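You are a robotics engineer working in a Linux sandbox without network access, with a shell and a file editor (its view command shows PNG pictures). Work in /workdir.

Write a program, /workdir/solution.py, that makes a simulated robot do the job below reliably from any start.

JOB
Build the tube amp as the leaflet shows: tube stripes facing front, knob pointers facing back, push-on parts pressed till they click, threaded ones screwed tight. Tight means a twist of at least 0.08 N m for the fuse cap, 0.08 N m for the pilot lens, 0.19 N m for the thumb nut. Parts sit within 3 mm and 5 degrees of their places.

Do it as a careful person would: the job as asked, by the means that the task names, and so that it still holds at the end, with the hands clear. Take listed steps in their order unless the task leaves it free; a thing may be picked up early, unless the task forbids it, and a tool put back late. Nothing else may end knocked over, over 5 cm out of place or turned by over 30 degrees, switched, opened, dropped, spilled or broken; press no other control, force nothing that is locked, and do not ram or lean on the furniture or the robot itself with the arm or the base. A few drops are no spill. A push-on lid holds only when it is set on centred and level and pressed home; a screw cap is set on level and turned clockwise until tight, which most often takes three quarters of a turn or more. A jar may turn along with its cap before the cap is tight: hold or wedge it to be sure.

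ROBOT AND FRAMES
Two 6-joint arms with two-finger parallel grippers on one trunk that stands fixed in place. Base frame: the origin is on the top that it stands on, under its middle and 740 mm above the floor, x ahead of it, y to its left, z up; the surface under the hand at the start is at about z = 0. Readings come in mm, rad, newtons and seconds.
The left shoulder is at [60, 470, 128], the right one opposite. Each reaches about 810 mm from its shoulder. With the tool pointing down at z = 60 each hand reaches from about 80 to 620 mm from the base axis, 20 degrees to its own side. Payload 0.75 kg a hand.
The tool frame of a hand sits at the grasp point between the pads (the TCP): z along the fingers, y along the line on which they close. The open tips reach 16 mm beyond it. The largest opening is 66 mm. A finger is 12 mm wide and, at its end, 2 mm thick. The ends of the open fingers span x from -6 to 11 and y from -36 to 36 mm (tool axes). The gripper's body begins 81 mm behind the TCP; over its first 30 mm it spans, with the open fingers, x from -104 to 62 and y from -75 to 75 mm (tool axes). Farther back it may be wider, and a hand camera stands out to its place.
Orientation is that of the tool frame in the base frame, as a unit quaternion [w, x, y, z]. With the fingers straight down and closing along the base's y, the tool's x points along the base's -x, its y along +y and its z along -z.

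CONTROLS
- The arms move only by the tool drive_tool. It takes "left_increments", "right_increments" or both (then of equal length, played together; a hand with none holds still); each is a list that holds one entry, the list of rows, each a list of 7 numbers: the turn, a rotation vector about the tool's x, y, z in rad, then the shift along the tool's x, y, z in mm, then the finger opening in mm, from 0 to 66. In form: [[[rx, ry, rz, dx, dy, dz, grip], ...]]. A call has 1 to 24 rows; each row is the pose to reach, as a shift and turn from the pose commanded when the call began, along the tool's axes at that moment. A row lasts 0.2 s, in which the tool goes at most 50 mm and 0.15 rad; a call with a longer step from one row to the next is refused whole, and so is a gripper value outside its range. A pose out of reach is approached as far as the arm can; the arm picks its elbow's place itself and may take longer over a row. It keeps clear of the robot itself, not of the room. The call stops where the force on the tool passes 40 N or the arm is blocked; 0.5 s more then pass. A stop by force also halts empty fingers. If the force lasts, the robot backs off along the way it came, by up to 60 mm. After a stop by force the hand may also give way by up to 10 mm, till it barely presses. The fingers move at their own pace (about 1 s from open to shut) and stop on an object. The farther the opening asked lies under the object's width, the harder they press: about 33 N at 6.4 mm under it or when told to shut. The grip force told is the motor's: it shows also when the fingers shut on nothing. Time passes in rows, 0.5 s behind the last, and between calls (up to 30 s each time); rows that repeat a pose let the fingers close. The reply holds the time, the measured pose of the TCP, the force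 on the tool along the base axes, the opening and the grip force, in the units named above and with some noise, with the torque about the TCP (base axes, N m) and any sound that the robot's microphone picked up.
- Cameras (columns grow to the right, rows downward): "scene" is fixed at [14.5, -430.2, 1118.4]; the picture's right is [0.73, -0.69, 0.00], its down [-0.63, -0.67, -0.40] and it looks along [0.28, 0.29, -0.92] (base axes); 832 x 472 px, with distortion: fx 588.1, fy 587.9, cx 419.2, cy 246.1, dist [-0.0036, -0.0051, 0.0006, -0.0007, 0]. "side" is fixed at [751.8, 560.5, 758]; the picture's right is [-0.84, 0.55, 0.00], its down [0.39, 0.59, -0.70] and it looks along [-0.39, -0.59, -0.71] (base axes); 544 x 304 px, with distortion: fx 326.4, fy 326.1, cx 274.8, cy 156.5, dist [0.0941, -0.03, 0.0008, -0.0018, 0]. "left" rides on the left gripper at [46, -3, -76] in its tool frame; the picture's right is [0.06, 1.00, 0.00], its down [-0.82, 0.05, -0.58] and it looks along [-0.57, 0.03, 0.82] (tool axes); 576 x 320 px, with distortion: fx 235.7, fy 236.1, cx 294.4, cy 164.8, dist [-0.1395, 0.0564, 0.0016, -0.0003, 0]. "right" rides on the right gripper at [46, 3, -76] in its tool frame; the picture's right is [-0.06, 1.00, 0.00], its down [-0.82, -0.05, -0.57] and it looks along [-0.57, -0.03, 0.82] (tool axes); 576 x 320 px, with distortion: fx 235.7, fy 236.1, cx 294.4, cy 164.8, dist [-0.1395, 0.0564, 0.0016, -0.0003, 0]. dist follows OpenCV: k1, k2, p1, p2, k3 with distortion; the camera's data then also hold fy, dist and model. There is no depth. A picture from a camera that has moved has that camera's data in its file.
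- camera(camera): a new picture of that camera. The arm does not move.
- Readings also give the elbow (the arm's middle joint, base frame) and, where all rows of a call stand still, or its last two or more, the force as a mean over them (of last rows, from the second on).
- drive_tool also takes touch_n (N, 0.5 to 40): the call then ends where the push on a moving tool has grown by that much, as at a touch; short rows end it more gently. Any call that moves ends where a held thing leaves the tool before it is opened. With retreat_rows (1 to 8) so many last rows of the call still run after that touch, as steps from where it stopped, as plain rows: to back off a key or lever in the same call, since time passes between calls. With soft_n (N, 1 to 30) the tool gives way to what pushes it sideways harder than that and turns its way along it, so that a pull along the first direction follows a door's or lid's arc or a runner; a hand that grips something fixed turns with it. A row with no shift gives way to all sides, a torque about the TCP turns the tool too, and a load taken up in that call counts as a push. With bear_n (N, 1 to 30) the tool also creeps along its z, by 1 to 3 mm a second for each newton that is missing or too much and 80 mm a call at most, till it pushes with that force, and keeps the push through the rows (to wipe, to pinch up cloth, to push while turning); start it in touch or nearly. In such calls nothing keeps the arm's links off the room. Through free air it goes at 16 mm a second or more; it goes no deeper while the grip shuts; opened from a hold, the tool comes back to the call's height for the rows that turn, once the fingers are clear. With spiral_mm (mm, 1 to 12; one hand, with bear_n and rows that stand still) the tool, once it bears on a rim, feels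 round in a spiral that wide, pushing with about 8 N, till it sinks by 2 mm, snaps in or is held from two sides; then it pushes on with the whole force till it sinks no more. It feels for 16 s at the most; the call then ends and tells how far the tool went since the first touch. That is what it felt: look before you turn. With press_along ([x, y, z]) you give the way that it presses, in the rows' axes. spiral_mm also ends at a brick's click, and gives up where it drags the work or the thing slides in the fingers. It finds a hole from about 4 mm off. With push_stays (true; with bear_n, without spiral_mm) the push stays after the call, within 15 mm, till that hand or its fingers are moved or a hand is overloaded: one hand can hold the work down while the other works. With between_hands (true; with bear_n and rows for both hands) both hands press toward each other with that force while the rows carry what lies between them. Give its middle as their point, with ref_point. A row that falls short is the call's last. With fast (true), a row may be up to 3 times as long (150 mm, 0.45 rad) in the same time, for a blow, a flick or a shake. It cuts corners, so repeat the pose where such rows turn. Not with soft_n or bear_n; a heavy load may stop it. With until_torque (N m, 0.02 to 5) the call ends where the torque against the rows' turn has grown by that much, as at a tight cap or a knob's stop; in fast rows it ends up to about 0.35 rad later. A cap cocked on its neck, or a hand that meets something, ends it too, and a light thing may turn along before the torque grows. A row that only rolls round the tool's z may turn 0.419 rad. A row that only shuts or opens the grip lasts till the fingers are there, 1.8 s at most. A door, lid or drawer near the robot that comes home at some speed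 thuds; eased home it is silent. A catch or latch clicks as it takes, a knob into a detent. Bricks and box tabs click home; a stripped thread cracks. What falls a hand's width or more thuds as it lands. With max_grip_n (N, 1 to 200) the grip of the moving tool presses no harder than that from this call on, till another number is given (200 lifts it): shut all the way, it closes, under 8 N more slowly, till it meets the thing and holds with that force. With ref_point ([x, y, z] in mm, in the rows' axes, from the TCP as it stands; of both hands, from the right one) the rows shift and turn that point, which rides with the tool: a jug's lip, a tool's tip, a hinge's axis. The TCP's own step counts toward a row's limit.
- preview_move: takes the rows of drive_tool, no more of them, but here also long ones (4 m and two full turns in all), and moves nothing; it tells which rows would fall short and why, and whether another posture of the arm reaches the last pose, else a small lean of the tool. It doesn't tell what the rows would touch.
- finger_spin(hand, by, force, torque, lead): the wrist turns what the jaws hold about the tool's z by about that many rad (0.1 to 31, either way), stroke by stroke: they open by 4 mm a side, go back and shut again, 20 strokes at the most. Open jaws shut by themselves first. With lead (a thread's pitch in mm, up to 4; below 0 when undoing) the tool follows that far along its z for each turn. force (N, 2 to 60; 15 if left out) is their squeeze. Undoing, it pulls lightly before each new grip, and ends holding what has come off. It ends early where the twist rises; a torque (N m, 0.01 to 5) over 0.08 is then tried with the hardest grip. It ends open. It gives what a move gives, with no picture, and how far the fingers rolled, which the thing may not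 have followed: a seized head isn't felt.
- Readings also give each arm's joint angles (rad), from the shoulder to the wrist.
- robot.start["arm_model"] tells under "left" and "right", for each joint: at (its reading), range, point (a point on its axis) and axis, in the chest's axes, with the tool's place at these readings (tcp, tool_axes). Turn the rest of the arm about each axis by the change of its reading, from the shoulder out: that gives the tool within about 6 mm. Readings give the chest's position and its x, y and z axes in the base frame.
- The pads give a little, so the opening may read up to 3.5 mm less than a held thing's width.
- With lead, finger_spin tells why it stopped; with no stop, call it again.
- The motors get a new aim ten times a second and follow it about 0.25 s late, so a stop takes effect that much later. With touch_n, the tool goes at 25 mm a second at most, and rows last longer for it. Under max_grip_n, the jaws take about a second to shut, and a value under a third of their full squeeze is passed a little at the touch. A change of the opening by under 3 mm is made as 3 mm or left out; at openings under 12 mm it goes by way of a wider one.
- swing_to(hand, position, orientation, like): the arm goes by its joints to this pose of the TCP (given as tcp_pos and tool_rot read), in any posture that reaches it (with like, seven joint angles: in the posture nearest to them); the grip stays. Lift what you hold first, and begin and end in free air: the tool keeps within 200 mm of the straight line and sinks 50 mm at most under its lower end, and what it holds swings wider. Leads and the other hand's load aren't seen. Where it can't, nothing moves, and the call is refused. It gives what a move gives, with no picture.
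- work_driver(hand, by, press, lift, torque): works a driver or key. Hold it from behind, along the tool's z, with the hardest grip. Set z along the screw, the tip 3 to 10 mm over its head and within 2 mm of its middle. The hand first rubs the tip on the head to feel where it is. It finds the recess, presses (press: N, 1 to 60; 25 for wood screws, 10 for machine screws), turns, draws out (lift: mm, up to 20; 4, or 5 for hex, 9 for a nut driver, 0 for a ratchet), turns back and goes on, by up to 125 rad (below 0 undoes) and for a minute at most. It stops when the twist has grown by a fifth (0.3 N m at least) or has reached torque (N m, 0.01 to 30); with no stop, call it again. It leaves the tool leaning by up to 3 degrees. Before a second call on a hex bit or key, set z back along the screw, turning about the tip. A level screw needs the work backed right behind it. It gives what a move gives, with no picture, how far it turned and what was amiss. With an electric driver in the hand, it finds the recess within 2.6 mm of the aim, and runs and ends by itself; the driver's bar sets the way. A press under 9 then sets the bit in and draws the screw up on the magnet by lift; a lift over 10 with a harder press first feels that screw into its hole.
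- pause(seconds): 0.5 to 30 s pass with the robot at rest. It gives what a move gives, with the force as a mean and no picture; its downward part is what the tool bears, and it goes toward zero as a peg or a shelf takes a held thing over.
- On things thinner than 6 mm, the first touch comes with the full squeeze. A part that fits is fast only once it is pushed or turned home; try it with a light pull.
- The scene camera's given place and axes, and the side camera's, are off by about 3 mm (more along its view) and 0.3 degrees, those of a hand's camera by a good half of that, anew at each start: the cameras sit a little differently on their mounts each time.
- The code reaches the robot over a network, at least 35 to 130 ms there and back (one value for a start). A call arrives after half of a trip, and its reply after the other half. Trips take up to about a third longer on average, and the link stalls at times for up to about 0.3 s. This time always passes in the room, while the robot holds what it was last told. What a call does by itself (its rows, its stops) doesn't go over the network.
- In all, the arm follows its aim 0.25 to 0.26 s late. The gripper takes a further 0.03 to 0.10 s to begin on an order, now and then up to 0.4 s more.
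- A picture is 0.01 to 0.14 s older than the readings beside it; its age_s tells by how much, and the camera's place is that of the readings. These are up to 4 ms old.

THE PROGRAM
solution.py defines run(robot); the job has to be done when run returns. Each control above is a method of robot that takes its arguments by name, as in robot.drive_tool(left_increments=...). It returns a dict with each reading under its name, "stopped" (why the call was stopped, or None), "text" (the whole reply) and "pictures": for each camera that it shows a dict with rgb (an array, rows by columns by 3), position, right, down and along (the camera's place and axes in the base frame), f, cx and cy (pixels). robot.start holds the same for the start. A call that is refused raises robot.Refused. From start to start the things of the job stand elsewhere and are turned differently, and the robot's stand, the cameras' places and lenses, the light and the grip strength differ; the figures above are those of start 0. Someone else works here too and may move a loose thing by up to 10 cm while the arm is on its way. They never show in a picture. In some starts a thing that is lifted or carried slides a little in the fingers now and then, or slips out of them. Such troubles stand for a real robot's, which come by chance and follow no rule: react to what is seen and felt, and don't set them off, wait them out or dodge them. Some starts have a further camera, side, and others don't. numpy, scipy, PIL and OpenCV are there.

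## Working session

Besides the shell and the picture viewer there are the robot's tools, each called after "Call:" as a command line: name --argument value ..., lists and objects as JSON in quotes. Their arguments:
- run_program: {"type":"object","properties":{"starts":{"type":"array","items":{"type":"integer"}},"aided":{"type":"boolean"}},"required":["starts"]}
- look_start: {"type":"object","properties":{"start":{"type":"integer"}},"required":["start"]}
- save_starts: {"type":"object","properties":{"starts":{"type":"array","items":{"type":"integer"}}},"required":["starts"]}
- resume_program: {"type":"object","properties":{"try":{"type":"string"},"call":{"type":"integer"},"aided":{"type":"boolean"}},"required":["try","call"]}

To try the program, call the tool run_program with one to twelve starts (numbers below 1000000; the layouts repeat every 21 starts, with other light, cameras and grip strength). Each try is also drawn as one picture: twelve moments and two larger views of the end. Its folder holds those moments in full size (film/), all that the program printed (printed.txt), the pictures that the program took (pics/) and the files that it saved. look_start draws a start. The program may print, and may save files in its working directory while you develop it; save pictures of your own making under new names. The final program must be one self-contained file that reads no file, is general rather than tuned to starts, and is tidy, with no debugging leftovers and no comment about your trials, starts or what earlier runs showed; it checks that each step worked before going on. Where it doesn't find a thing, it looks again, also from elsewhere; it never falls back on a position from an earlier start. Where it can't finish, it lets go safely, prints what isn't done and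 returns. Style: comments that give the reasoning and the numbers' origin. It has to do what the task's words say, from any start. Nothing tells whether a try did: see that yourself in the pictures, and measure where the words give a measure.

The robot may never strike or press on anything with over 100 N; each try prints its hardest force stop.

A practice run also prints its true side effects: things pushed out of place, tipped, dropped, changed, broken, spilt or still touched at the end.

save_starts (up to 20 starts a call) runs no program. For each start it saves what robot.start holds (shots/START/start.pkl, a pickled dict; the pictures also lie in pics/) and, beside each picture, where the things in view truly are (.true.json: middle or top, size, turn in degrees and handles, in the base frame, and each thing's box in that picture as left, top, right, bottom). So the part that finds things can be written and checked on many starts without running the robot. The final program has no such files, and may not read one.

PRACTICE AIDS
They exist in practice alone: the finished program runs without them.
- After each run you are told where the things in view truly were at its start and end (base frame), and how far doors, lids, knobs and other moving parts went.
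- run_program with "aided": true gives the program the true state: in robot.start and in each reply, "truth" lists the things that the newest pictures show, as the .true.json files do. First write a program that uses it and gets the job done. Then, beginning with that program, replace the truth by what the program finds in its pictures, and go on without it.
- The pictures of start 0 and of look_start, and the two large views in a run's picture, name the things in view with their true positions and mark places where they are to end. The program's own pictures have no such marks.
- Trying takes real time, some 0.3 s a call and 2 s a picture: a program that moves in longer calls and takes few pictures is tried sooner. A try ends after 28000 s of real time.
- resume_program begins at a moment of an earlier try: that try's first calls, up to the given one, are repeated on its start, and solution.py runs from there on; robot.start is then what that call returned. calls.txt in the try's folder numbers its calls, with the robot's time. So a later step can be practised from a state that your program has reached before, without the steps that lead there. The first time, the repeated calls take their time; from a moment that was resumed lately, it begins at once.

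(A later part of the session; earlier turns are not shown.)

```bash
cd /workdir; cat src/e_things.py
```

```text
# ------------------------------------------------------------------------------------------------
# Things: finding them in pictures and keeping track of them
# ------------------------------------------------------------------------------------------------

MODEL_ERROR = spread(0.3, 0.15)  # edges are never quite where a model has them
SIZE_ERROR = 0.015  # blur makes dark things look smaller and light ones larger, and so misleads on their distance


def grid(xs, ys, step):
    """Rows and columns of points on the table."""
    return np.stack(np.meshgrid(np.arange(xs[0], xs[1] + 1e-6, step), np.arange(ys[0], ys[1] + 1e-6, step), [0.0]), -1)[:, :, 0]


class Thing:
    """Something rigid, with its pose and the covariance of that pose's twist."""

    def __init__(self, shape, body, frame=None, doubt=None):
        self.shape, self.body, self.frame, self.doubt = shape, body, frame, doubt

    def solids(self):
        return [] if self.frame is None else [solid.moved(self.frame) for solid in self.body]

    def refine(self, view, solids, view_doubt=None):
        """A Kalman update from one picture. Gives the share of the thing's marks that were hit, or None if it isn't in view."""
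        lever = carried(place_of(self.frame) - view.eye)
        outer = lever @ (view.doubt if view_doubt is None else view_doubt) @ lever.T + MODEL_ERROR
        sight = np.r_[0, 0, 0, place_of(self.frame) - view.eye]
        outer += np.outer(sight, sight) * SIZE_ERROR ** 2
        prior = 2 * (self.doubt + outer)
        found = fit(view, self.shape, self.frame, prior, solids)
        if found is not None and found.share >= 0.5:
            twist, noise = found.alone(self.frame, prior)
            gain = self.doubt @ inv(self.doubt + noise + outer)
            self.frame, self.doubt = nudged(self.frame, gain @ twist), (np.eye(6) - gain) @ self.doubt
        return found and found.share


class Stand(Thing):
    """The chassis, a board or the leaflet: it stands flat on the table and may slide when it is pushed."""

    def search(self, views, xs, ys, yaws=(0, 360)):
        """Tries every place and turn within these bounds, then the best ones more finely."""
        def best(places, yaws, blur):
            results = []
            for yaw in yaws:
                scores = evidence(views, self.shape, pose(places) @ turn(Z, yaw), np.ones((len(views), len(places))), blur)
                results.append((scores.max(), yaw, places[scores.argmax()]))
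            return sorted(results, key=lambda result: -result[0])

        rough, near = best(grid(xs, ys, 8).reshape(-1, 3), rad(np.arange(*yaws, 4)), 2.0), grid((-8, 8), (-8, 8), 2).reshape(-1, 3)
        score, yaw, place = max((best(place + near, yaw + rad(np.arange(-3, 3.1)), 1.0)[0] for _, yaw, place in rough[:8]),
                                key=lambda result: result[0])
        self.frame, self.doubt = pose(place) @ turn(Z, yaw), spread((0.1, 0.1, 1.5), (6, 6, 0.4))
        return score


@dataclass(eq=False)
class Kind:
    name: str
    count: int
    board: int  # on which of the two it is laid out
    core: float  # the height of a point deep in the part ...
    paint: str  # ... that shows this paint from every side
    sections: tuple  # its bulk as cylinders: z from, z to, radius
    rests: tuple  # the angles of its axis from the vertical at which it can lie
    grips: tuple  # where along it the fingers may take it
    width: float  # between the fingers

    def __post_init__(self):
        self.shape = SHAPES[self.name]
        self.round = isinstance(self.shape, Turned)
        self.body = [cylinder(0, 0, (low, high), radius) for low, high, radius in self.sections] if self.round else [GUARD_BODY]
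        self.height = self.sections[-1][1]
        self.marked = self.round and self.shape.mark is not None
        self.size = max(self.core, self.height - self.core, self.sections[-1][2])
        # Spheres that fill it: rows of x, y, z and radius.
        if self.round:
            rows = []
            for low, high, radius in self.sections:
                small = min(radius, (high - low) / 2)
                around = np.unique((ring(0, 0, 0, radius - small, count=8)[:, :2]).round(3), axis=0)
                rows += [(*at, z, small) for z in np.linspace(low + small, high - small, int((high - low - 1) / small)) for at in around]
            self.spheres = np.array(rows)
        else:
            self.spheres = np.array([(x, y, 4, 4) for x in np.linspace(-114, 114, 20) for y in (-19, 0, 19)])
        # The tool's poses on it, by grip and by spin about its axis. A grip is a place on the part, a lean of the
        # hand about the line on which the fingers close, and a depth between the fingers.
        places = [h * Z for h in self.grips] if self.round else [(x, 0, 4) for x in self.grips]
        grips = np.array([pose(place) @ turn(Y, lean) @ HAND_DOWN @ shift(-PAD, 0, -depth)
                          for place in places for lean in rad(np.arange(-150, 151, 15)) for depth in (5, 10)])
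        self.opening, self.spins = self.width + 10, 36 if self.round else 2
        hand = hand_spheres(self.opening)
        grips = grips[clearance(self.body, apply(grips, hand[:, :3]), hand[:, 3]) > 2.5]
        self.grasps = self.spun(np.arange(self.spins)) @ grips[:, None]

    def spun(self, steps):
        return turn(Z, steps * 2 * np.pi / self.spins)

    def fits_among(self, solids, frames, slack):
        """Whether a part in these poses is clear of the solids, but for a stem that may stand in a ring."""
        bulk = self.spheres[self.spheres[:, 2] > self.sections[0][1]] if len(self.sections) > 1 else self.spheres
        return clearance(solids, apply(frames, bulk[:, :3]), bulk[:, 3]) > -slack

    def rest_height(self, pitch):
        """How high the core is when the part rests on a flat top at this angle."""
        return max((self.core - z) * np.cos(pitch) + radius * np.sin(pitch) for low, high, radius in self.sections for z in (low, high))


# In the order of the search: what is told apart most easily comes first and then stands in the way of mistakes.
ANY_WAY = (0, 60, 90, 120, 150, 180)
KINDS = {kind.name: kind for kind in (
    Kind("shield", 3, 0, 31, "red", ((0, 62, 14.8),), (0, 90, 180), (50, 40, 30), 28.6),
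    Kind("capacitor", 2, 0, 38, "blue", ((0, 76, 14),), (0, 90, 180), (64, 52, 38), 28),
    Kind("thumb nut", 2, 1, 9, "brass", ((0, 4, 7), (4, 14, 12.8)), (0, 90, 180), (9, 11), 25.6),
    Kind("guard", 1, 1, 8, "grey", ((0, 8, 118),), (0,), (-50, -25, 0, 25, 50), 46),
    Kind("rectifier", 1, 0, 56, "dark", ((0, 14, 9), (14, 34, 16), (34, 85, 14.4)), (0, 90), (62, 52, 44), 28.8),
    Kind("power tube", 2, 0, 60, "dark", ((0, 14, 9), (14, 34, 16), (34, 93, 14.4)), (0, 90), (70, 58, 44), 28.8),
    Kind("small tube", 3, 0, 46, "grey", ((0, 7, 6), (7, 55, 10.5)), (0, 90), (38, 30), 21),
    Kind("knob", 3, 1, 11, "grey", ((0, 18, 11.5),), (0, 95, 180), (9, 12), 21.4),
    Kind("pilot lens", 1, 1, 15, "green", ((0, 7, 6), (7, 18, 11.7), (18, 24.6, 5)), ANY_WAY, (12.5,), 23.4),
    Kind("fuse cap", 1, 1, 28, "grey", ((0, 21.3, 3), (21.3, 35, 12.1)), ANY_WAY, (28,), 24.2),
)}


class Part(Thing):
    def __init__(self, kind, frame):
        super().__init__(kind.shape, kind.body, frame, spread(4, 2))
        self.kind = kind
        self.hold = None  # its pose in the tool's frame while it is held
        self.seat = None  # where it has been set in on the chassis
        self.way_back = None  # the move that puts it where it was taken from

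    @property
    def core(self):
        return place_of(self.frame) + self.kind.core * axis_of(self.frame)

    @property
    def oriented(self):
        """Whether its turn about its axis is known, as far as that matters."""
        return not self.kind.marked or isinstance(self.shape, Marked)

    @property
    def load(self):
        """Its spheres in the axes of the tool that holds it."""
        return np.c_[apply(self.hold, self.kind.spheres[:, :3]), self.kind.spheres[:, 3]]

    def straighten(self):
        """What stands or lies nearly straight does so exactly: the table tells that better than the pictures."""
        axis = axis_of(self.frame)
        for rest in (Z, -Z, unit(axis * [1, 1, 0])):
            if angle_between(axis, rest) < rad(4):
                self.frame = aligned(self.frame @ shift(z=self.kind.core), rest) @ shift(z=-self.kind.core)

    def move(self, frame):
        turned = np.kron(np.eye(2), frame[:3, :3] @ self.frame[:3, :3].T)
        self.frame, self.doubt = frame, turned @ self.doubt @ turned.T

    def loosen(self, degrees, mm, frame=None):
        """Allows for a turn and a shift that no picture has shown yet: about the core, or along the axes of a frame."""
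        frame = pose(self.core) if frame is None else frame
        lever = carried(place_of(self.frame - frame)) @ np.kron(np.eye(2), frame[:3, :3])
        self.doubt = self.doubt + lever @ spread(degrees, mm) @ lever.T

    def find_mark(self, views, solids):
        """Turns the pose about the part's axis till the stripe or pointer meets the pictures'. Gives how well it does, up to 1."""
        shape = self.kind.shape
        frames = self.frame @ turn(Z, rad(np.arange(0, 360, 2)))
        total, count = 0, 0.3
        for view in views:
            uv, across = view.normals(shape.mark, inv(frames) @ view.frame)
            seen = shape.shows_mark(apply(inv(frames), [view.eye])[:, 0]) & view.sees(apply(frames, shape.mark[:, :3]), solids).all(1)
            # Both of its edges must be there, for one alone may be a highlight's.
            total += seen * view.agreement(view.slopes(0.8), uv, across, shape.mark[:, 6]).reshape(len(frames), 2, -1).mean(2).min(1)
            count += seen
        best = np.argmax(total / count)
        if (total / count)[best] > 0.35:  # true marks reach 0.6 to 0.8
            self.frame, self.shape = frames[best], Marked(shape)
            self.doubt[:3, :3] += np.outer(axis_of(self.frame), axis_of(self.frame)) * rad(3) ** 2
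        return (total / count)[best]


@dataclass(eq=False)
class Seat:
    """Where a part is to go: a socket of the chassis, a ring of a board, or just a place on the table."""
    kind: Kind
    stand: Stand
    spot: np.ndarray  # the part's pose in the stand's frame once it is home
    rims: tuple = ()  # how high above home it is where it has to get past an edge, from the top down
    play: float = 0.0  # how high it stays till it is pressed or screwed home
    torque: float = 0.0  # in N m, if it is screwed in
    part: Part = None
    fast: bool = False

    @property
    def depth(self):
        return max(self.rims, default=0)

    @property
    def filled(self):
        return self.part is not None and self.part.seat is self

    @property
    def frame(self):
        return self.spot if self.stand is None else self.stand.frame @ self.spot

    def holds(self, part):
        """Whether the part stands in it, if only loosely."""
        x, y, z = place_of(inv(self.frame) @ part.frame)
        return np.hypot(x, y) < 6 and z < self.depth + 4 and axis_of(part.frame)[2] > 0.85


def chassis_seats(chassis):
    """The leaflet's steps 2 to 9, in its order. Heights are those of the part's lower end: at home, and at each edge that it must get past."""
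    rows = [("fuse cap", [FUSE_AT], 57.7, [FUSE_TOP], 4, 0.08),
            ("pilot lens", [LENS_AT], 59, [LENS_TOP], 4, 0.08),
            ("knob", KNOBS_AT, 59, [SHAFT_TOP], 1, 0),
            ("small tube", SMALL_AT, 58.5, [SMALL_TOP], 1, 0),
            ("shield", SMALL_AT, 56, [110, SMALL_TOP], 2, 0),
            ("capacitor", CLAMPS_AT, 56, [CLAMP_TOP], 1, 0),
            ("power tube", OCTALS_AT[:2], 57, [OCTAL_TOP], 1, 0),
            ("rectifier", OCTALS_AT[2:], 57, [OCTAL_TOP], 1, 0),
            ("guard", [(0, 0)], POST_TOP, [STUD_TOP], 0, 0),
            ("thumb nut", POSTS_AT, 168, [STUD_TOP], 4, 0.19)]
    return [Seat(KINDS[name], chassis, shift(*at, home), tuple(np.subtract(rims, home)), play, torque)
            for name, places, home, rims, play, torque in rows for at in places]


def evidence(views, shape, frames, weights, blur):
    """The likeness over all views. A view counts by its weight; what few views show counts less."""
    total, count = np.zeros(len(frames)), np.full(len(frames), 0.3)
    for view, weight in zip(views, weights):
        some = weight > 0
        if some.any():
            score, share = likeness(view, shape, frames[some], blur)
            total[some] += weight[some] * share * score
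            count[some] += weight[some] * share
    return total / count


def view_weights(views, points, solids):
    """How much each view tells about each point: nothing if it is hidden or far, and less from beyond 300 mm."""
    big, weights = [solid for solid in solids if solid.half.min() > 12], []
    for view in views:
        weight = np.minimum(300 / norm(points - view.eye, axis=-1), 1) ** 2
        weight[weight < 0.45] = 0
        weight[weight > 0] *= view.sees(points[weight > 0], big)
        weights.append(weight)
    return np.array(weights)


def promising(kind, views, cores, weights):
    """How promising each place for a core is: all views should show its paint there, among edges of every direction."""
    total = 0
    for view, weight in zip(views, weights):
        slopes, scale = view.slopes(1.3).astype(np.float32), min(0.5 * kind.size, 12) * view.focal[0] / 300
        xx, xy, yy = (cv2.GaussianBlur(slopes[..., i] * slopes[..., j], (0, 0), scale) for i, j in ((0, 0), (0, 1), (1, 1)))
        corner = np.sqrt(np.maximum(xx + yy - (kind.size < 30) * np.hypot(xx - yy, 2 * xy), 0))  # a long part's edges are parallel
        painted = cv2.GaussianBlur((view.paints >> PAINTS.index(kind.paint) & 1).astype(np.float32), (0, 0), 2)
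        total = total + weight * view.lookup(corner * (0.15 + painted ** 2), view.project(cores))
    return total / (weights.sum(0) + 0.5)


def seek(kind, views, places, weights, solids, guesses, random):
    """Seeks parts of a kind that rest on a grid of places, clear of the solids, or near one of the guessed poses.
    The weights are those of view_weights for the places. Gives scores and poses, the best first."""
    to_origin = shift(z=-kind.core)
    heights = np.array([kind.rest_height(pitch) for pitch in rad(kind.rests)])
    starts = [(frame @ inv(to_origin), view_weights(views, apply(frame, [kind.core * Z]), solids)[:, 0]) for frame in guesses]
    for pitch, height, promise in zip(rad(kind.rests), heights, promising(kind, views, places + heights[:, None, None, None] * Z, weights[:, None])):
        cores = places + height * Z
        promise[promise > 0] *= clearance(solids, cores[promise > 0][:, None], 0) > 5
        promise *= promise >= 0.6 * cv2.dilate(promise, np.ones((9, 9)))  # so that one bold thing can't take all tries
        best = np.unravel_index(np.argsort(-promise, None)[:min(int(6000 / kind.size), np.count_nonzero(promise))], promise.shape)
        turns = 1 if kind.round and np.sin(pitch) < 0.01 else int(kind.size)
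        frames = (pose(cores[best][:, None]) @ turn(Z, np.arange(turns) * 2 * np.pi / turns) @ turn(Y, pitch)).reshape(-1, 4, 4)
        tried = np.repeat(weights[:, best[0], best[1]], turns, 1)
        scores = evidence(views, kind.shape, frames @ to_origin, tried, 2.0)
        left = kind.fits_among(solids, frames @ to_origin, 6 if kind.round else 30)
        for _ in range(4 + 3 * kind.count):
            if left.any():
                i = np.flatnonzero(left)[scores[left].argmax()]
                starts.append((frames[i], tried[:, i]))
                left &= (norm(place_of(frames) - place_of(frames[i]), axis=1) > 12) | (axis_of(frames) @ axis_of(frames[i]) < 0)
    if not starts:
        return []

    # Each start climbs by random steps that get smaller.
    frames, weights = (np.array(column) for column in zip(*starts))
    for step, blur in ((2.0, 2.0), (2.0, 2.0), (1.5, 2.0), (1.5, 1.3), (1.0, 1.3), (0.7, 1.0), (0.4, 1.0)):
        twists = random.normal(0, step * np.r_[np.array([0.7, 0.7, 1]) / kind.size, 1, 1, 0.7], (len(frames), 40, 6))
        # Along its length a long part looks much the same, the guard even from stripe to stripe.
        twists[:, 20:, 3:] += frames[:, None, :3, 2 * kind.round] * random.normal(0, step * kind.size / 12, (len(frames), 20, 1))
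        twists[:, 0] = 0
        tried = nudged(frames[:, None], twists)
        scores = evidence(views, kind.shape, tried.reshape(-1, 4, 4) @ to_origin, np.repeat(weights.T, 40, 1), blur).reshape(-1, 40)
        scores -= ~kind.fits_among(solids, tried @ to_origin, 4)
        frames, scores = tried[np.arange(len(frames)), scores.argmax(1)], scores.max(1)
    return [(scores[i], frames[i] @ to_origin) for i in np.argsort(-scores)]
```

```bash
cd /workdir; cat src/f_cell.py
```

```text
# ------------------------------------------------------------------------------------------------
# The work cell: what stands where, and ways through it
# ------------------------------------------------------------------------------------------------

TABLE = box((-150, 900), (-900, 900), (-100, 0))
# The stretch of table that the arms can work on.
FIELD_X, FIELD_Y = (80, 580), (-580, 505)
HALVES = ((10, FIELD_Y[1]), (FIELD_Y[0], -10))  # the left arm's share of it and the right arm's
TALLEST = 110  # no loose part is higher: a tube in its ring reaches 103


def rod(start, end, radius):
    middle = aligned(pose(np.add(start, end) / 2), np.subtract(end, start))
    return Solid(middle, np.array([radius, radius, norm(np.subtract(end, start)) / 2]), True)


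class Cell:
    def __init__(self, robot):
        self.robot = robot
        self.arms = [Arm(robot, side) for side in ("left", "right")]
        self.random = np.random.default_rng(1)
        # The scene camera's pole rises from the origin; each arm stands on a foot under its shoulder.
        self.furniture = [TABLE, cylinder(0, 0, (0, 90), 55), rod((0, 0, 50), robot.start["pictures"]["scene"]["position"], 35)]
        self.furniture += [cylinder(*arm.shoulder[:2], zs, radius) for arm in self.arms for zs, radius in (((0, 25), 110), ((0, 130), 75))]
        self.chassis = Stand(CHASSIS, [CHASSIS_BODY, *CHASSIS_FITTINGS])
        self.boards = [Stand(TUBE_BOARD, [BOARD_BODY, *TUBE_BOARD_FITTINGS]), Stand(KNOB_BOARD, [BOARD_BODY, *KNOB_BOARD_FITTINGS])]
        self.leaflet = Stand(LEAFLET, [LEAFLET_BODY])
        self.seats, self.parts = chassis_seats(self.chassis), []
        self.unseen = [box(FIELD_X, FIELD_Y, (0, STUD_TOP)), box((480, 700), (-660, -170), (0, 300))]  # may hold things not yet found
        self.last_seen = {}  # by kind, where a missing part last was
        self.mistakes = []  # kind and place of what looked like a part only from afar

    def things(self, but=()):
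        """The solids of all that stands on the table."""
        return [solid for thing in [self.chassis, *self.boards, self.leaflet, *self.parts] if thing not in but for solid in thing.solids()]

    def solids(self, arm, but=()):
        """All that this arm must keep clear of."""
        other = self.other(arm)
        joints = [place_of(frame) for frame in joint_frames(other.shoulder, other.joints)]
        links = [rod(joints[1], joints[2], 50), rod(joints[2], joints[4], 50), box((-105, 65), (-78, 78), (-230, TIP)).moved(other.tool)]
        return self.furniture + links + self.things([*but, arm.part])

    def gaps(self, arm, joints, opening, solids, load=None):
        """The least gap between the solids and the arm, its hand and its load (spheres in tool axes)."""
        spheres = hand_spheres(opening) if load is None else np.vstack([hand_spheres(opening), load])
        links, radii = arm_spheres(arm.shoulder, joints)
        return np.minimum(clearance(solids, apply(arm.tool_at(joints), spheres[:, :3]), spheres[:, 3]),
                          clearance(solids, links[..., 4:, :], radii[4:]))

    def route(self, arm, goal):
        """Joint angles, a row apart, on a free way to the goal. Ways grow from both ends, first upward and then
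        at random, till two of them can be joined."""
        ends, solids = np.array([arm.joints, goal]), self.solids(arm)
        opening, load = (arm.width, arm.part.load) if arm.part else (max(arm.opening, arm.width), None)
        outline = BODY_SPHERES[:, :3] if load is None else np.vstack([BODY_SPHERES, load])[:, :3]
        end_gaps = [(group, self.gaps(arm, ends, opening, group, load)) for group in (solids, self.unseen)]

        def leg(start, end):
            """Steps that move no part of the hand by much more than 12 mm."""
            points = apply(arm.tool_at(np.linspace(start, end, 13)), np.vstack([outline, TIP * Z]))
            return np.linspace(start, end, int(norm(np.diff(points, axis=0), axis=-1).max()) + 2)[1:]

        def free(start, end, boldness):
            """The hand strays some 10 mm from a fast path; near the ends it may be as close to things as it is there."""
            path = leg(start, end)
            allowance = 0.2 * (1 - boldness) * norm(place_of(arm.tool_at(path))[:, None] - place_of(arm.tool_at(ends)), axis=-1) - 1.5
            return all(np.all(self.gaps(arm, path, opening, group, load) >= np.minimum((gaps + allowance).min(1), 20 - 10 * boldness))
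                       for group, gaps in end_gaps)

        def raised(joints, height):
            """The tool that much higher, or if that is out of reach, the wrist drawn in with its angles kept."""
            out = arm.joints_for(shift(z=height) @ arm.tool_at(joints))
            if joint_slack(out) > 0 and np.abs(out - joints).max() < 0.8:
                return out
            return np.clip(joints + height / 400 * np.array([0, -1, 0, 0, np.cos(joints[3]), 0]), JOINT_LOW, JOINT_HIGH)

        def stops():
            trees = [[[end]] for end in ends]
            if free(*ends, 0):
                return ends
            for n in range(400):
                tree, others, boldness = trees[n % 2], trees[1 - n % 2], min(n / 150, 1)
                if n < 8:
                    way, stop = tree[-1], raised(tree[-1][-1], 45)
                else:
                    way = tree[self.random.integers(len(tree))]
                    stop = raised(way[-1], self.random.uniform(0, 80)) + self.random.normal(0, self.random.uniform(0.02, 0.4), 6)
                if joint_slack(stop) >= 0 and free(way[-1], stop, boldness):
                    tree.append(way + [stop])
                    for other in sorted(others, key=lambda other: norm(other[-1] - stop))[:4]:
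                        if free(stop, other[-1], boldness):
                            return (tree[-1] + other[::-1])[::1 - 2 * (n % 2)]
            raise Trouble(f"no free way for the {arm.side} arm")

        way = stops()
        path = np.vstack([leg(start, end) for start, end in zip(way, way[1:])])
        # Three steps make a row in the open, one near things.
        row = np.cumsum(1 / np.clip(self.gaps(arm, path, opening, solids, load) // 8, 1, 3) + 1e-6).astype(int)
        return path[np.r_[np.diff(row, prepend=0)[:-1] > 0, True]]

    def travel(self, arm, joints):
        stopped = arm.follow(self.route(arm, joints), rest=1)
        if stopped:
            raise Trouble(f"the {arm.side} arm was stopped on its way: {stopped}")

    def other(self, arm):
        return self.arms[1 - self.arms.index(arm)]

    def park(self, arm):
        """Beside its own foot an arm is out of the other's way and out of the scene camera's view of the table."""
        joints = arm.joints_for(shift(200, np.sign(arm.shoulder[1]) * 560, 300) @ HAND_DOWN)
        if np.abs(joints - arm.joints).max() > 0.15:
            self.travel(arm, joints)

    def viewpoints(self, arm, targets, distances, tilts, count=150):
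        """Free postures that aim the hand's camera at one of the targets, from a distance and at an angle from
        straight above within these bounds. Gives their joint angles and camera poses."""
        n, random = 8000, self.random
        about = turn(Z, random.uniform(0, 2 * np.pi, n))
        cameras = about @ turn(Y, rad(random.uniform(*tilts, n))) @ turn(Z, random.uniform(0, 2 * np.pi, n)) @ HAND_DOWN
        aim = cameras[:, :3, :3] @ unit(np.array([0, -0.25, 1]))  # the fingers cover part of the picture's lower half
        cameras[:, :3, 3] = random.choice(np.reshape(targets, (-1, 3)), n) - aim * random.uniform(*distances, (n, 1))
        joints = arm.joints_for(cameras @ inv(arm.mount))
        keep = np.flatnonzero(joint_slack(joints) > 0.03)[:3 * count]
        if len(keep):
            keep = keep[self.gaps(arm, joints[keep], arm.opening, self.solids(arm) + self.unseen) >= 18][:count]
        return joints[keep], cameras[keep]

    def look_from_best(self, arm, joints, merits):
        """Takes a picture from the posture of the highest merit, less a little for the way there."""
        for i in np.argsort(0.1 * np.abs(joints - arm.joints).max(1) - merits)[:8]:
            try:
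                self.travel(arm, joints[i])
                return self.look(arm)
            except Trouble:
                continue
        raise Trouble(f"the {arm.side} arm finds no place to look from")

    def look(self, arm):
        """A picture by the hand's camera. Where it shows the chassis, that tells the arm's errors and
        how far the chassis has slid: a Kalman update of both."""
        view, chassis = arm.picture(), self.chassis
        if arm.part:
            arm.part.move(arm.tool @ arm.part.hold)

        def seen_through_errors():
            """The twist of the chassis that the picture would show for each error and each slide."""
            lever = carried(place_of(chassis.frame) - place_of(arm.tool @ arm.mount))
            return np.hstack([-lever @ arm.error_slopes(), np.eye(6)]), lever

        slopes, lever = seen_through_errors()
        doubt, unmodelled = block_diag(arm.doubt, chassis.doubt), lever @ VIEW_ERROR @ lever.T
        prior = slopes @ doubt @ slopes.T + unmodelled
        found = fit(view, CHASSIS, chassis.frame, 2 * prior, self.things()[1:])
        # Right fits hit 60 to 90 percent of the marks, wrong ones under 40.
        view.tracked = found is not None and found.hits >= 40 and found.share >= 0.5
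        if view.tracked:
            seen, noise = found.alone(chassis.frame, 2 * prior)
            noise += unmodelled + spread((0.25, 0.25, 0.05), 0.15)  # a model error, as for all things
            seen, errors, frame, change = inv(view.frame) @ nudged(chassis.frame, seen), arm.errors, chassis.frame, np.zeros(24)
            for _ in range(2):
                slopes, _ = seen_through_errors()
                gain = doubt @ slopes.T @ inv(slopes @ doubt @ slopes.T + noise)
                change = gain @ (twist_between(chassis.frame, arm.tool @ arm.mount @ seen) + slopes @ change)
                arm.errors, chassis.frame = errors + change[:18], nudged(frame, change[18:])
            doubt = (np.eye(24) - gain @ slopes) @ doubt
            arm.doubt, chassis.doubt = doubt[:18, :18], doubt[18:, 18:]
            arm.locate(view)
            for part in self.parts:
                if part is arm.part:
                    part.move(arm.tool @ part.hold)
                elif part.seat:
                    part.move(chassis.frame @ inv(frame) @ part.frame)
        return view

    def slid(self):
        """Allows for the chassis having slid a little under a push."""
        self.chassis.doubt = self.chassis.doubt + spread((0, 0, 0.15), (0.4, 0.4, 0))

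    def calibrate(self, arm):
        """Looks at the chassis from the postures that tell most about the arm's errors. Gives the views."""
        targets = apply(self.chassis.frame, grid((-120, 120), (-70, 40), 10).reshape(-1, 3) + PLATE * Z)
        joints, _ = self.viewpoints(arm, targets, (170, 300), (0, 50))
        views = []
        while sum(view.tracked for view in views) < 7:  # after seven the next view is foreseen within 0.5 mm
            if len(views) > 14:
                raise Trouble(f"the {arm.side} camera does not make out the chassis")
            news = [np.linalg.slogdet(np.eye(6) + inv(4 * VIEW_ERROR) @ slopes @ arm.doubt @ slopes.T)[1]
                    for slopes in map(arm.error_slopes, joints)]
            views.append(self.look_from_best(arm, joints, 0.4 * np.array(news)))
            joints = joints[np.abs(joints - arm.joints).max(1) > 0.15]
        return views

    def survey(self, arm, xs, ys, times=3):
        """Takes pictures till the table within these bounds has been seen so many times from near, as far as the arm can."""
        def sighted(camera):
            """Marks the points that lie in the picture's upper part or between the fingers."""
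            x, y, z = np.moveaxis((points - camera[..., None, :3, 3]) @ camera[..., :3, :3], -1, 0)
            steep = camera[..., None, 2, 3] > 0.62 * np.sqrt(x * x + y * y + z * z)
            return steep & (z < 380) & (y > -0.62 * z) & (np.abs(x) < 1.1 * z) & ((y < -0.12 * z) | (y < 0.6 * z) & (np.abs(x) < 0.25 * z))

        points = self.places(xs, ys)[::5, ::5].reshape(-1, 3)
        points = points[clearance(self.obstacles(self.parts), points[:, None] + 10 * Z, 0) > 0]
        joints, cameras = self.viewpoints(arm, points, (210, 310), (0, 35), 300)
        sights, views = sighted(cameras), []
        wanted = times * sights.any(0).astype(float)
        while len(views) < 5 * times and len(joints) and (wanted > 0).mean() > 0.04:
            merits = (sights * wanted ** 2).sum(1)
            views.append(self.look_from_best(arm, joints, 3 * merits / merits.max()))
            wanted = np.maximum(wanted - sighted(views[-1].frame), 0)
            fresh = norm(place_of(cameras) - views[-1].eye, axis=1) > 70
            joints, cameras, sights = joints[fresh], cameras[fresh], sights[fresh]
        return views

    def scene_views(self):
        for arm in self.arms:
            self.park(arm)
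        return [View(self.robot.camera(camera="scene")["pictures"]["scene"], "scene")]

    def get_to_know(self):
        """Finds chassis and boards in the scene camera's picture, learns the arms' errors and finds the parts."""
        scene = self.scene_views()
        self.chassis.search(scene, (180, 480), (-200, 120))
        self.chassis.doubt = np.zeros((6, 6))  # it defines the world till it is touched
        self.boards[0].search(scene, (240, 440), (140, 360))
        self.boards[1].search(scene, (240, 440), (-480, -280))
        self.unseen[0] = box(FIELD_X, FIELD_Y, (0, TALLEST))
        views = []
        for arm, ys in zip(self.arms, HALVES):
            fresh = self.calibrate(arm) + self.survey(arm, FIELD_X, ys)
            self.park(arm)
            for view in fresh:
                arm.locate(view)
            views += fresh
        self.leaflet.search([view for view in views if view.eye[1] < -150], (460, 580), (-480, -340), (-16, 17))
        self.find_parts(KINDS.values(), views, FIELD_X, FIELD_Y)
        self.unseen = []

    def follow_stands(self):
        """Finds out by the scene camera whether someone has moved the chassis or a board, with all that is on it."""
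        scene = self.scene_views()
        for stand in (self.chassis, *self.boards):
            (x, y, _), yaw, moved = place_of(stand.frame), np.degrees(yaw_of(stand.frame)), Stand(stand.shape, stand.body)
            stayed = moved.search(scene, (x - 4, x + 4), (y - 4, y + 4), (yaw, yaw + 1))
            if moved.search(scene, (x - 112, x + 112), (y - 112, y + 112), (yaw - 40, yaw + 41)) > 1.3 * stayed:
                for part in self.parts:
                    if stand.solids()[0].distance(part.core * [1, 1, 0] + Z) < 0:
                        part.move(moved.frame @ inv(stand.frame) @ part.frame)
                stand.frame, stand.doubt = moved.frame, moved.doubt

    def missing(self, kind):
        return kind.count - sum(part.kind is kind for part in self.parts)

    def look_for(self, kind):
        """Surveys the table till no part of this kind is missing: first round the place where one was last seen."""
        areas, place = [(FIELD_X, FIELD_Y)], self.last_seen.pop(kind, None)
        if place is not None:  # it may have been moved by 100 mm, or have rolled
            areas.insert(0, (np.clip(place[0] + [-130, 130], *FIELD_X), np.clip(place[1] + [-130, 130], *FIELD_Y)))
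        for xs, ys in areas:
            views, known = [], self.unseen
            self.unseen = known + [box(xs, ys, (0, TALLEST))]
            try:
                for arm, half in zip(self.arms, HALVES):
                    if np.ptp(np.clip(ys, *half)) > 10:
                        self.park(self.other(arm))
                        views += self.survey(arm, xs, np.clip(ys, *half))
            finally:
                self.unseen = known
            for _ in range(2 if xs is not FIELD_X else 4):
                for part in self.find_parts([kind], views, xs, ys):
                    self.inspect(part)
                if not self.missing(kind):
                    return

    def places(self, xs, ys):
        """A grid of the places within these bounds on which something may rest."""
        places = grid(xs, ys, 4)
        for stand in (*self.boards, self.chassis):
            body = stand.solids()[0]
            places[body.distance(places + Z) < 0, 2] = 2 * body.half[2]
        return places

    def rings(self, kind):
        """The seats in which the boards hold parts of this kind."""
        tubes, knobs = self.boards
        rings = {"small tube": (tubes, SMALL_RINGS, 10.5, 6), "power tube": (tubes, BIG_RINGS, 10, 14), "rectifier": (tubes, BIG_RINGS, 10, 14),
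                 "fuse cap": (knobs, [FUSE_RING], 8.7, 21), "pilot lens": (knobs, [LENS_RING], 9, 7), "guard": (knobs, [(0, -60)], 20, 0)}
        board, places, height, depth = rings.get(kind.name, (None, [], 0, 0))
        return [Seat(kind, board, shift(*at, height), (depth,) * (depth > 0), 2) for at in places]

    def sockets(self, kind):
        """All seats in which a loose part of this kind may stand."""
        return self.rings(kind) + [seat for seat in self.seats if seat.kind is kind and not seat.fast]

    def obstacles(self, but=()):
        """The solids in which no part can be: all but the tops that it may rest on."""
        fittings = [solid for board in self.boards for solid in board.solids()[1:]]
        return self.furniture[1:] + fittings + self.things([*but, *self.boards])

    def find_parts(self, kinds, views, xs, ys):
        """Adds the parts of these kinds that are missing from the list, as far as the views show them within the bounds. Gives them."""
        for stand in (*self.boards, self.leaflet):
            for view in views:
                if norm(view.eye - place_of(stand.frame)) < 450:
                    stand.refine(view, self.things([stand]))
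        places, known = self.places(xs, ys), len(self.parts)
        weights = view_weights(views, places + 15 * Z, self.things())

        def plausibility(kind, frame):
            """Parts are laid out on their board, and what has proved a mistake is tried again only for want of anything better."""
            core = apply(frame, [kind.core * Z])[0]
            astray = self.boards[kind.board].solids()[0].distance(core) > 130
            return 0.75 ** astray * 0.6 ** sum(kind is mistaken and norm(place - core) < 15 for mistaken, place in self.mistakes)

        for kind in filter(self.missing, kinds):
            homes = [seat.frame for seat in self.sockets(kind) if seat.part or seat not in self.seats]
            found = seek(kind, views, places, weights, self.obstacles(), homes, self.random)
            for score, frame in sorted(((score * plausibility(kind, frame), frame) for score, frame in found), key=lambda find: -find[0]):
                others = [solid for part in self.parts if not part.seat for solid in part.solids()]
                if self.missing(kind) and score > 0.25 and kind.fits_among(others, frame, 5):
                    self.parts.append(Part(kind, frame))
        return self.parts[known:]

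    def look_closely(self, arm, part, earlier):
        """A picture of the part from near, from another side than the earlier ones and so that its ends and mark show."""
        joints, cameras = self.viewpoints(arm, part.core, (125, 190), (0, 66))
        eyes, others = place_of(cameras), [solid for solid in self.things([part]) if solid.half.min() > 5]

        def hidden(points, eyes):
            return np.array([np.any([solid.hides(points, eye, 3) for solid in others], 0) for eye in eyes], bool).reshape(len(eyes), len(points))

        def mark_shown(eyes):
            """For each eye and each spin of the part: whether the mark would show."""
            frames = part.frame @ turn(Z, rad(np.arange(0, 360, 15)))
            middles = apply(frames, [part.kind.shape.mark[:, :3].mean(0)])[:, 0]
            return part.kind.shape.shows_mark(apply(inv(frames), eyes), 0.45).T & ~hidden(middles, eyes) & (middles[:, 2] > part.core[2] - 45)

        sights = unit(eyes - part.core)
        apart = np.min([angle_between(sights, view.eye - part.core) for view in earlier] + [np.full(len(eyes), rad(55))], 0)
        slant = np.abs(np.sin(2 * angle_between(sights, axis_of(part.frame))))
        covered = hidden(apply(part.frame, np.r_[part.kind.spheres[:, :3], [part.kind.core * Z]]), eyes).mean(1)
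        merits = 2 * apart + slant - 4 * covered - norm(eyes - part.core, axis=1) / 150
        if isinstance(part.shape, Marked):
            merits += 1.5 * mark_shown(eyes)[:, 0]
        elif part.kind.marked:
            merits += 6 * (mark_shown(eyes) & ~mark_shown(np.reshape([view.eye for view in earlier], (-1, 3))).any(0)).mean(1)
        return self.look_from_best(arm, joints, merits)

    def nearest_arm(self, point):
        return min(self.arms, key=lambda arm: norm(point - arm.shoulder))

    def examine(self, part, views):
        """Finds the part's pose in close views. Gives its likeness plus the share of its edges that are hit, by how much
        it beats every quite different pose, and how clearly its mark shows."""
        kind, others = part.kind, self.things([part])
        places = self.places(*(part.core[:2, None] + [-8, 8]))
        obstacles = [solid for solid in self.obstacles([part]) if kind.fits_among([solid], part.frame, 4)]  # all but what it is set on
        found = seek(kind, views, places, view_weights(views, places + 15 * Z, others), obstacles, [part.frame], self.random)
        score, frame = found[0]
        rival = max([other for other, way in found if axis_of(way) @ axis_of(frame) < 0.5], default=0)
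        part.frame, part.doubt, part.shape = frame, spread(4, 2), kind.shape
        share = np.median([part.refine(view, others) or 0 for view in views])
        mark = part.find_mark(views, others) if kind.marked else 1
        if kind.marked and part.oriented:
            for view in views:
                part.refine(view, others)
        return score + share, score - rival, mark

    def inspect(self, part):
        """Takes close pictures till the part's pose is beyond doubt. Says whether it is there, and else drops it from the list."""
        arm = self.nearest_arm(part.core)
        self.park(self.other(arm))
        views = [self.look_closely(arm, part, [])]
        while len(views) < 5:
            views.append(self.look_closely(arm, part, views))
            score, lead, mark = self.examine(part, views)
            if score > 1.1 and (lead > 0.05 and mark > 0.65 or len(views) > 3 and part.oriented) or len(views) > 2 and score < 0.8:
                break
        if score < 0.96:  # parts reach 1.0 to 1.7, rings, shadows and glints 0.9 at the most
            self.mistakes.append((part.kind, part.core))
            self.unseen += part.solids() if score > 0.85 else []  # something may be there all the same
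            self.lose(part)
            return False
        part.straighten()
        return True

    def lose(self, part):
        self.parts.remove(part)
        self.last_seen[part.kind], part.seat = part.core, None
```

```bash
cd /workdir; cat src/g_plan.py
```

```text
# ------------------------------------------------------------------------------------------------
# Choosing arm and grasp, and a place to set a part down on where no one grasp will do
# ------------------------------------------------------------------------------------------------

HOVER = 14.0  # how far a part or the finger tips stay above what they are to meet, till a picture has been taken


@dataclass
class Move:
    cost: float
    arm: Arm
    grasp: np.ndarray  # the tool's pose in the part's frame
    seat: Seat
    spin: np.ndarray  # the part's pose in the seat's frame
    stroke: float = 0.0  # how far the hand can then turn it clockwise


def rise_for(kind, frame, tools):
    """How far the open hand must go up for its tips to clear a part in this pose."""
    top = (apply(frame, kind.spheres[:, :3])[:, 2] + kind.spheres[:, 3]).max()
    return top + HOVER - (place_of(tools) + TIP * axis_of(tools))[..., 2]


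def strokes(costs):
    """For each grasp: through how many spins the hand can turn on clockwise."""
    free, steps = np.isfinite(costs), 0
    for step in range(1, costs.shape[-1]):
        free = free & np.isfinite(np.roll(costs, step, -1))
        steps = steps + free
    return steps


def links(first, second):
    """The cost of one grasp in two poses, by the part's spin in the second: spins x arms x grips x grasp's spins."""
    return np.array([first + np.roll(second, -spin, -1) for spin in range(first.shape[-1])])


def levelling(frame):
    """The spin about its axis from which grasps are tabled for a part in this pose, so that some close level."""
    return turn(Z, np.arctan2(-frame[2, 1], -frame[2, 0]) * (abs(frame[2, 2]) < 0.98))


class Planner:
    def __init__(self, cell):
        self.cell = cell
        self.snags = []  # the tool's poses where the present step has gone wrong before

    def shyness(self, tools):
        """A cost for being placed and turned like one of the snags, so that the next try is another one."""
        twists = [twist_between(snag, tools) / [0.6, 0.6, 0.6, 25, 25, 100] for snag in self.snags]
        return sum(1.5 * np.exp(-(twist ** 2).sum(-1)) for twist in twists)

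    def costs(self, part, frame, depth=0.0, wanted=True):
        """What each grasp of the part in this pose costs, by arm, grip and spin. The cost is infinite where an arm
        can't come straight down to it, and grows with the hand's tilt and near things and joint limits."""
        cell, kind = self.cell, part.kind
        tools = frame @ kind.grasps
        tilt, slant = angle_between(axis_of(tools), -Z), np.abs(tools[..., 2, 1])
        costs, solids = np.full((2, *tilt.shape), np.inf), cell.furniture + cell.things([part])
        for arm, cost, chosen in zip(cell.arms, costs, np.broadcast_to(wanted & (tilt < rad(68)) & (slant < 0.55), costs.shape)):
            heights = np.array([0, 0.3, 1])[:, None] * np.maximum(rise_for(kind, frame, tools[chosen]), depth + HOVER)
            joints = arm.joints_for(shift(z=heights) @ tools[chosen])
            slack, gap = joint_slack(joints).min(0), np.zeros(chosen.sum())
            free = (slack > 0) & (np.ptp(joints, axis=0).max(-1) < 1)
            for stage in joints[::-1]:
                gap[free] = cell.gaps(arm, stage[free], kind.opening, solids)
                free &= gap > 1
            cost[chosen] = np.where(free, 0.5 * (tilt[chosen] / rad(45)) ** 2 + (slant[chosen] / 0.35) ** 2
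                                    + np.maximum(1 - gap / 6, 0) ** 2 + np.maximum(1 - slack / 0.2, 0) ** 2, np.inf)
        return costs + self.shyness(tools)

    def ease(self, part, frame):
        """The cost of the best grasp of the part in this pose."""
        return self.costs(part, frame @ levelling(frame)).min()

    def seat_costs(self, part, seat, frame):
        """The costs in a socket count double, and a thread wants long strokes. Also gives those, in rad."""
        costs = 2 * self.costs(part, frame, seat.depth * (part.seat is None))
        # A camera that looks along a long part's axis sees neither its lower end nor how it leans.
        sights = apply(part.kind.grasps, [place_of(self.cell.arms[0].mount)])[..., 0, :]
        costs += (part.kind.height > 30) * 1.5 * np.maximum(1 - np.hypot(sights[..., 0], sights[..., 1]) / 60, 0)
        turns = strokes(costs) * 2 * np.pi / part.kind.spins
        return costs + (seat.torque > 0) * 2 / (turns + 0.05), turns

    def best(self, part, costs, seat, spins, turns=None):
        """The cheapest move among the links with these spins."""
        kind, costs = part.kind, costs[spins]
        costs = costs + self.cell.random.uniform(0, 0.05, costs.shape)  # so that a second try differs from the first
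        spin, arm, grip, around = np.unravel_index(costs.argmin(), costs.shape)
        stroke = 0 if turns is None else turns[arm, grip, (around + spins[spin]) % kind.spins]
        return Move(costs.min(), self.cell.arms[arm], kind.grasps[grip, around], seat, kind.spun(spins[spin]), stroke)

    def stopovers(self, part, lying):
        """Free places for setting the part down, upright or lying."""
        cell, kind, others = self.cell, part.kind, self.cell.obstacles([part])
        rings = [] if lying else [ring for ring in cell.rings(kind) if kind.fits_among(others, ring.frame, 1)]
        if not lying and kind.sections[0][2] < 0.3 * kind.core:  # it doesn't stand safely on its stem
            return rings
        places = cell.places(FIELD_X, FIELD_Y)
        reach = np.ones((int(kind.size / 2) + 3,) * 2)
        flat = cv2.erode(places[..., 2], reach) == cv2.dilate(places[..., 2], reach)
        places = places[::4, ::4][(flat & (places[..., 2] < PLATE))[::4, ::4]]
        room = np.min([solid.distance(places + 15 * Z) for solid in others], 0)
        out = np.array([norm(places - arm.shoulder, axis=1) for arm in cell.arms])
        merits = np.where((room > kind.size * lying + 30) & (out.min(0) > 250), np.minimum(room, 90) - out.max(0) / 10, -np.inf)
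        frames = []
        while np.isfinite(merits).any() and len(frames) < (36 if lying else 10):
            place = places[merits.argmax()]
            merits[norm(places - place, axis=1) < 80] = -np.inf
            rest = turn(Z, rad(np.arange(0, 360, 60) + 30 * (len(frames) % 12 > 0))) @ turn(Y, np.pi / 2) if lying else np.eye(4)[None]
            frames += list(pose(place + kind.rest_height(lying * np.pi / 2) * Z) @ rest @ shift(z=-kind.core))
        return rings + [Seat(kind, None, frame) for frame in frames]

    def plan(self, part, seat):
        """The next move: to the seat if a good grasp fits both ends, else to where the part can be taken anew."""
        kind, spins, level = part.kind, np.arange(part.kind.spins), levelling(part.frame)
        here = self.costs(part, part.frame @ level)
        there, turns = self.seat_costs(part, seat, seat.frame @ level)
        move = self.best(part, links(here, there), seat, spins[:1] if kind.marked else spins, turns)
        move.cost = move.cost if part.oriented else np.inf

        wanted = np.isfinite(here + np.zeros_like(there)).any(-1, keepdims=True) | np.isfinite(there).any(-1, keepdims=True)
        for lying, enough in ((False, 3.0), (True, 8.0)):
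            for stop in self.stopovers(part, lying) if move.cost > enough else ():
                between = self.costs(part, stop.frame, stop.depth, wanted)
                onward = links(there, between).min((1, 2, 3))
                if not part.oriented:  # the mark must come round to the other side
                    onward = 4 + (stop.frame @ kind.spun(spins))[:, :3, 1] @ (part.frame @ level)[:3, 1] + 10 * lying
                # Where two moves won't do either, at least the part should get more upright.
                onward = np.minimum(onward if kind.marked else np.full(kind.spins, onward.min()), 20 + 5 * lying + self.cell.random.uniform())
                way = self.best(part, links(here, between) + 1.5 + onward[:, None, None, None], stop, spins)
                move = min(move, way, key=lambda option: option.cost)
        if np.isinf(move.cost):
            raise Trouble(f"no way is found to bring the {kind.name} to its place")
        move.grasp, move.spin = level @ move.grasp, (level if move.seat is seat else np.eye(4)) @ move.spin @ inv(level)
        return move

    def plan_stroke(self, part):
        """The grasp from which a threaded part can best be turned on."""
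        costs, turns = self.seat_costs(part, part.seat, part.frame)
        move = self.best(part, costs[None], part.seat, [0], turns)
        if np.isinf(move.cost):
            raise Trouble(f"no arm can turn the {part.kind.name}")
        return move

    def plan_press(self, part, opening):
        """The pose in which the finger tips best stand on top of a seated part. Gives arm, pose and the point of touch."""
        cell, leans = self.cell, rad(np.arange(-60, 61, 10))
        points = np.array([(PAD - 6 * np.sign(lean), 0, TIP) for lean in leans])  # a leaning tip stands on its lower edge
        tools = (part.seat.frame @ shift(z=part.kind.height) @ turn(Z, rad(np.arange(0, 360, 15)))[:, None]
                 @ turn(Y, leans) @ HAND_DOWN @ pose(-points))
        options = []
        for arm in cell.arms:
            joints = arm.joints_for(shift(z=[0, 2 * HOVER])[:, None, None] @ tools)
            slack = joint_slack(joints).min(0)
            for at in zip(*np.nonzero(slack > 0)):
                gap = cell.gaps(arm, joints[0][at], opening, cell.furniture + cell.things([part]))
                cost = 2 * leans[at[1]] ** 2 + max(1 - gap / 8, 0) ** 2 + max(1 - slack[at] / 0.3, 0) ** 2 + self.shyness(tools[at])
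                options += [(cost, arm, tools[at], points[at[1]])] * bool(gap > 1)
        if not options:
            raise Trouble(f"no arm can press on the {part.kind.name}")
        return min(options, key=lambda option: option[0])[1:]

    def pushes(self, part, floor):
        """Ways and lengths by which the part can slide to where it is easier to take, the best first."""
        kind, (x, y, z) = part.kind, axis_of(part.frame)
        others = self.cell.obstacles([part]) + [board.solids()[0] for board in self.cell.boards if floor < BOARD_TOP]
        lengths, options = np.arange(0, 91, 5), []
        for step in range(8):
            way = turn(Z, np.arctan2(y, x) + step * np.pi / 4)[:3, 0]
            gaps = clearance(others, apply(pose(np.outer(lengths, way)) @ part.frame, kind.spheres[:, :3]), kind.spheres[:, 3])
            rolls = abs(z) < 0.2 and step % 4 > 0  # pushed from the side, what lies flat may roll anywhere
            for length in lengths[np.cumprod(gaps > min(gaps[0], 1) - 1.5) > 0][3::3]:
                options.append((self.ease(part, pose((length - 5) * way) @ part.frame) + length / 100 + 3 * rolls, way, length))
        return [option[1:] for option in sorted(options, key=lambda option: option[0]) if np.isfinite(option[0])]

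    def plan_push(self, part):
        """A push with the shut finger tips that frees a wedged part. Gives the arm, the tool's first pose and the shift."""
        cell, arm, fingers = self.cell, self.cell.nearest_arm(part.core), hand_spheres(0)[:2 * len(FINGER_SPHERES)]
        x, y, floor = cell.places(*np.repeat(part.core[:2, None], 2, 1))[0, 0]
        solids, backs = cell.furniture + cell.things([part]), np.arange(10, part.kind.size + 40, 2)
        for way, length in self.pushes(part, floor)[:12]:
            # The hand's spin, its lean about x and y, and its offset to the side are drawn at random, then round the best ones.
            draws, push = cell.random.normal(0, [2, 0.4, 0.4, 2], (1200, 4)), (length + 6) * way
            for _ in range(3):
                hands = pose(np.outer(draws[:, 3], np.cross(Z, way)), rotation(draws[:, 1:] * [1, 1, 0])) @ turn(Z, draws[:, 0])
                # The tips come down 6 mm behind the part, at about the middle of the lowest one.
                tools = pose((x, y, floor + 9) - np.outer(backs, way))[:, None] @ hands @ HAND_DOWN @ shift(-PAD, 0, -TIP)
                back = (clearance(part.solids(), apply(tools, fingers[:, :3]), fingers[:, 3]) > 6).argmax(0)
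                tools = tools[back, np.arange(len(draws))]
                joints = arm.joints_for(pose([0 * Z, push / 2, push, 20 * Z, 60 * Z, push + 60 * Z])[:, None] @ tools)
                free = (joint_slack(joints).min(0) > 0.05) & (np.ptp(joints, axis=0).max(-1) < 1) & (back > 0)
                gap = np.full(len(draws), -99.0)
                gap[free] = cell.gaps(arm, joints[:, free], 0, solids).min(0)
                costs = (backs[back] / 10 + ((draws[:, 1:] / [1, 1, 6]) ** 2).sum(1) + 6 * np.maximum(1 - gap / 6, 0) ** 2
                         + self.shyness(tools))
                draws = np.repeat(draws[np.argsort(costs)[:15]], 25, 0) + cell.random.normal(0, [0.15, 0.05, 0.05, 1], (375, 4))
            if gap[costs.argmin()] > 1.5:
                return arm, tools[costs.argmin()], push
        raise Trouble(f"the fingers find no room at the {part.kind.name}")
```

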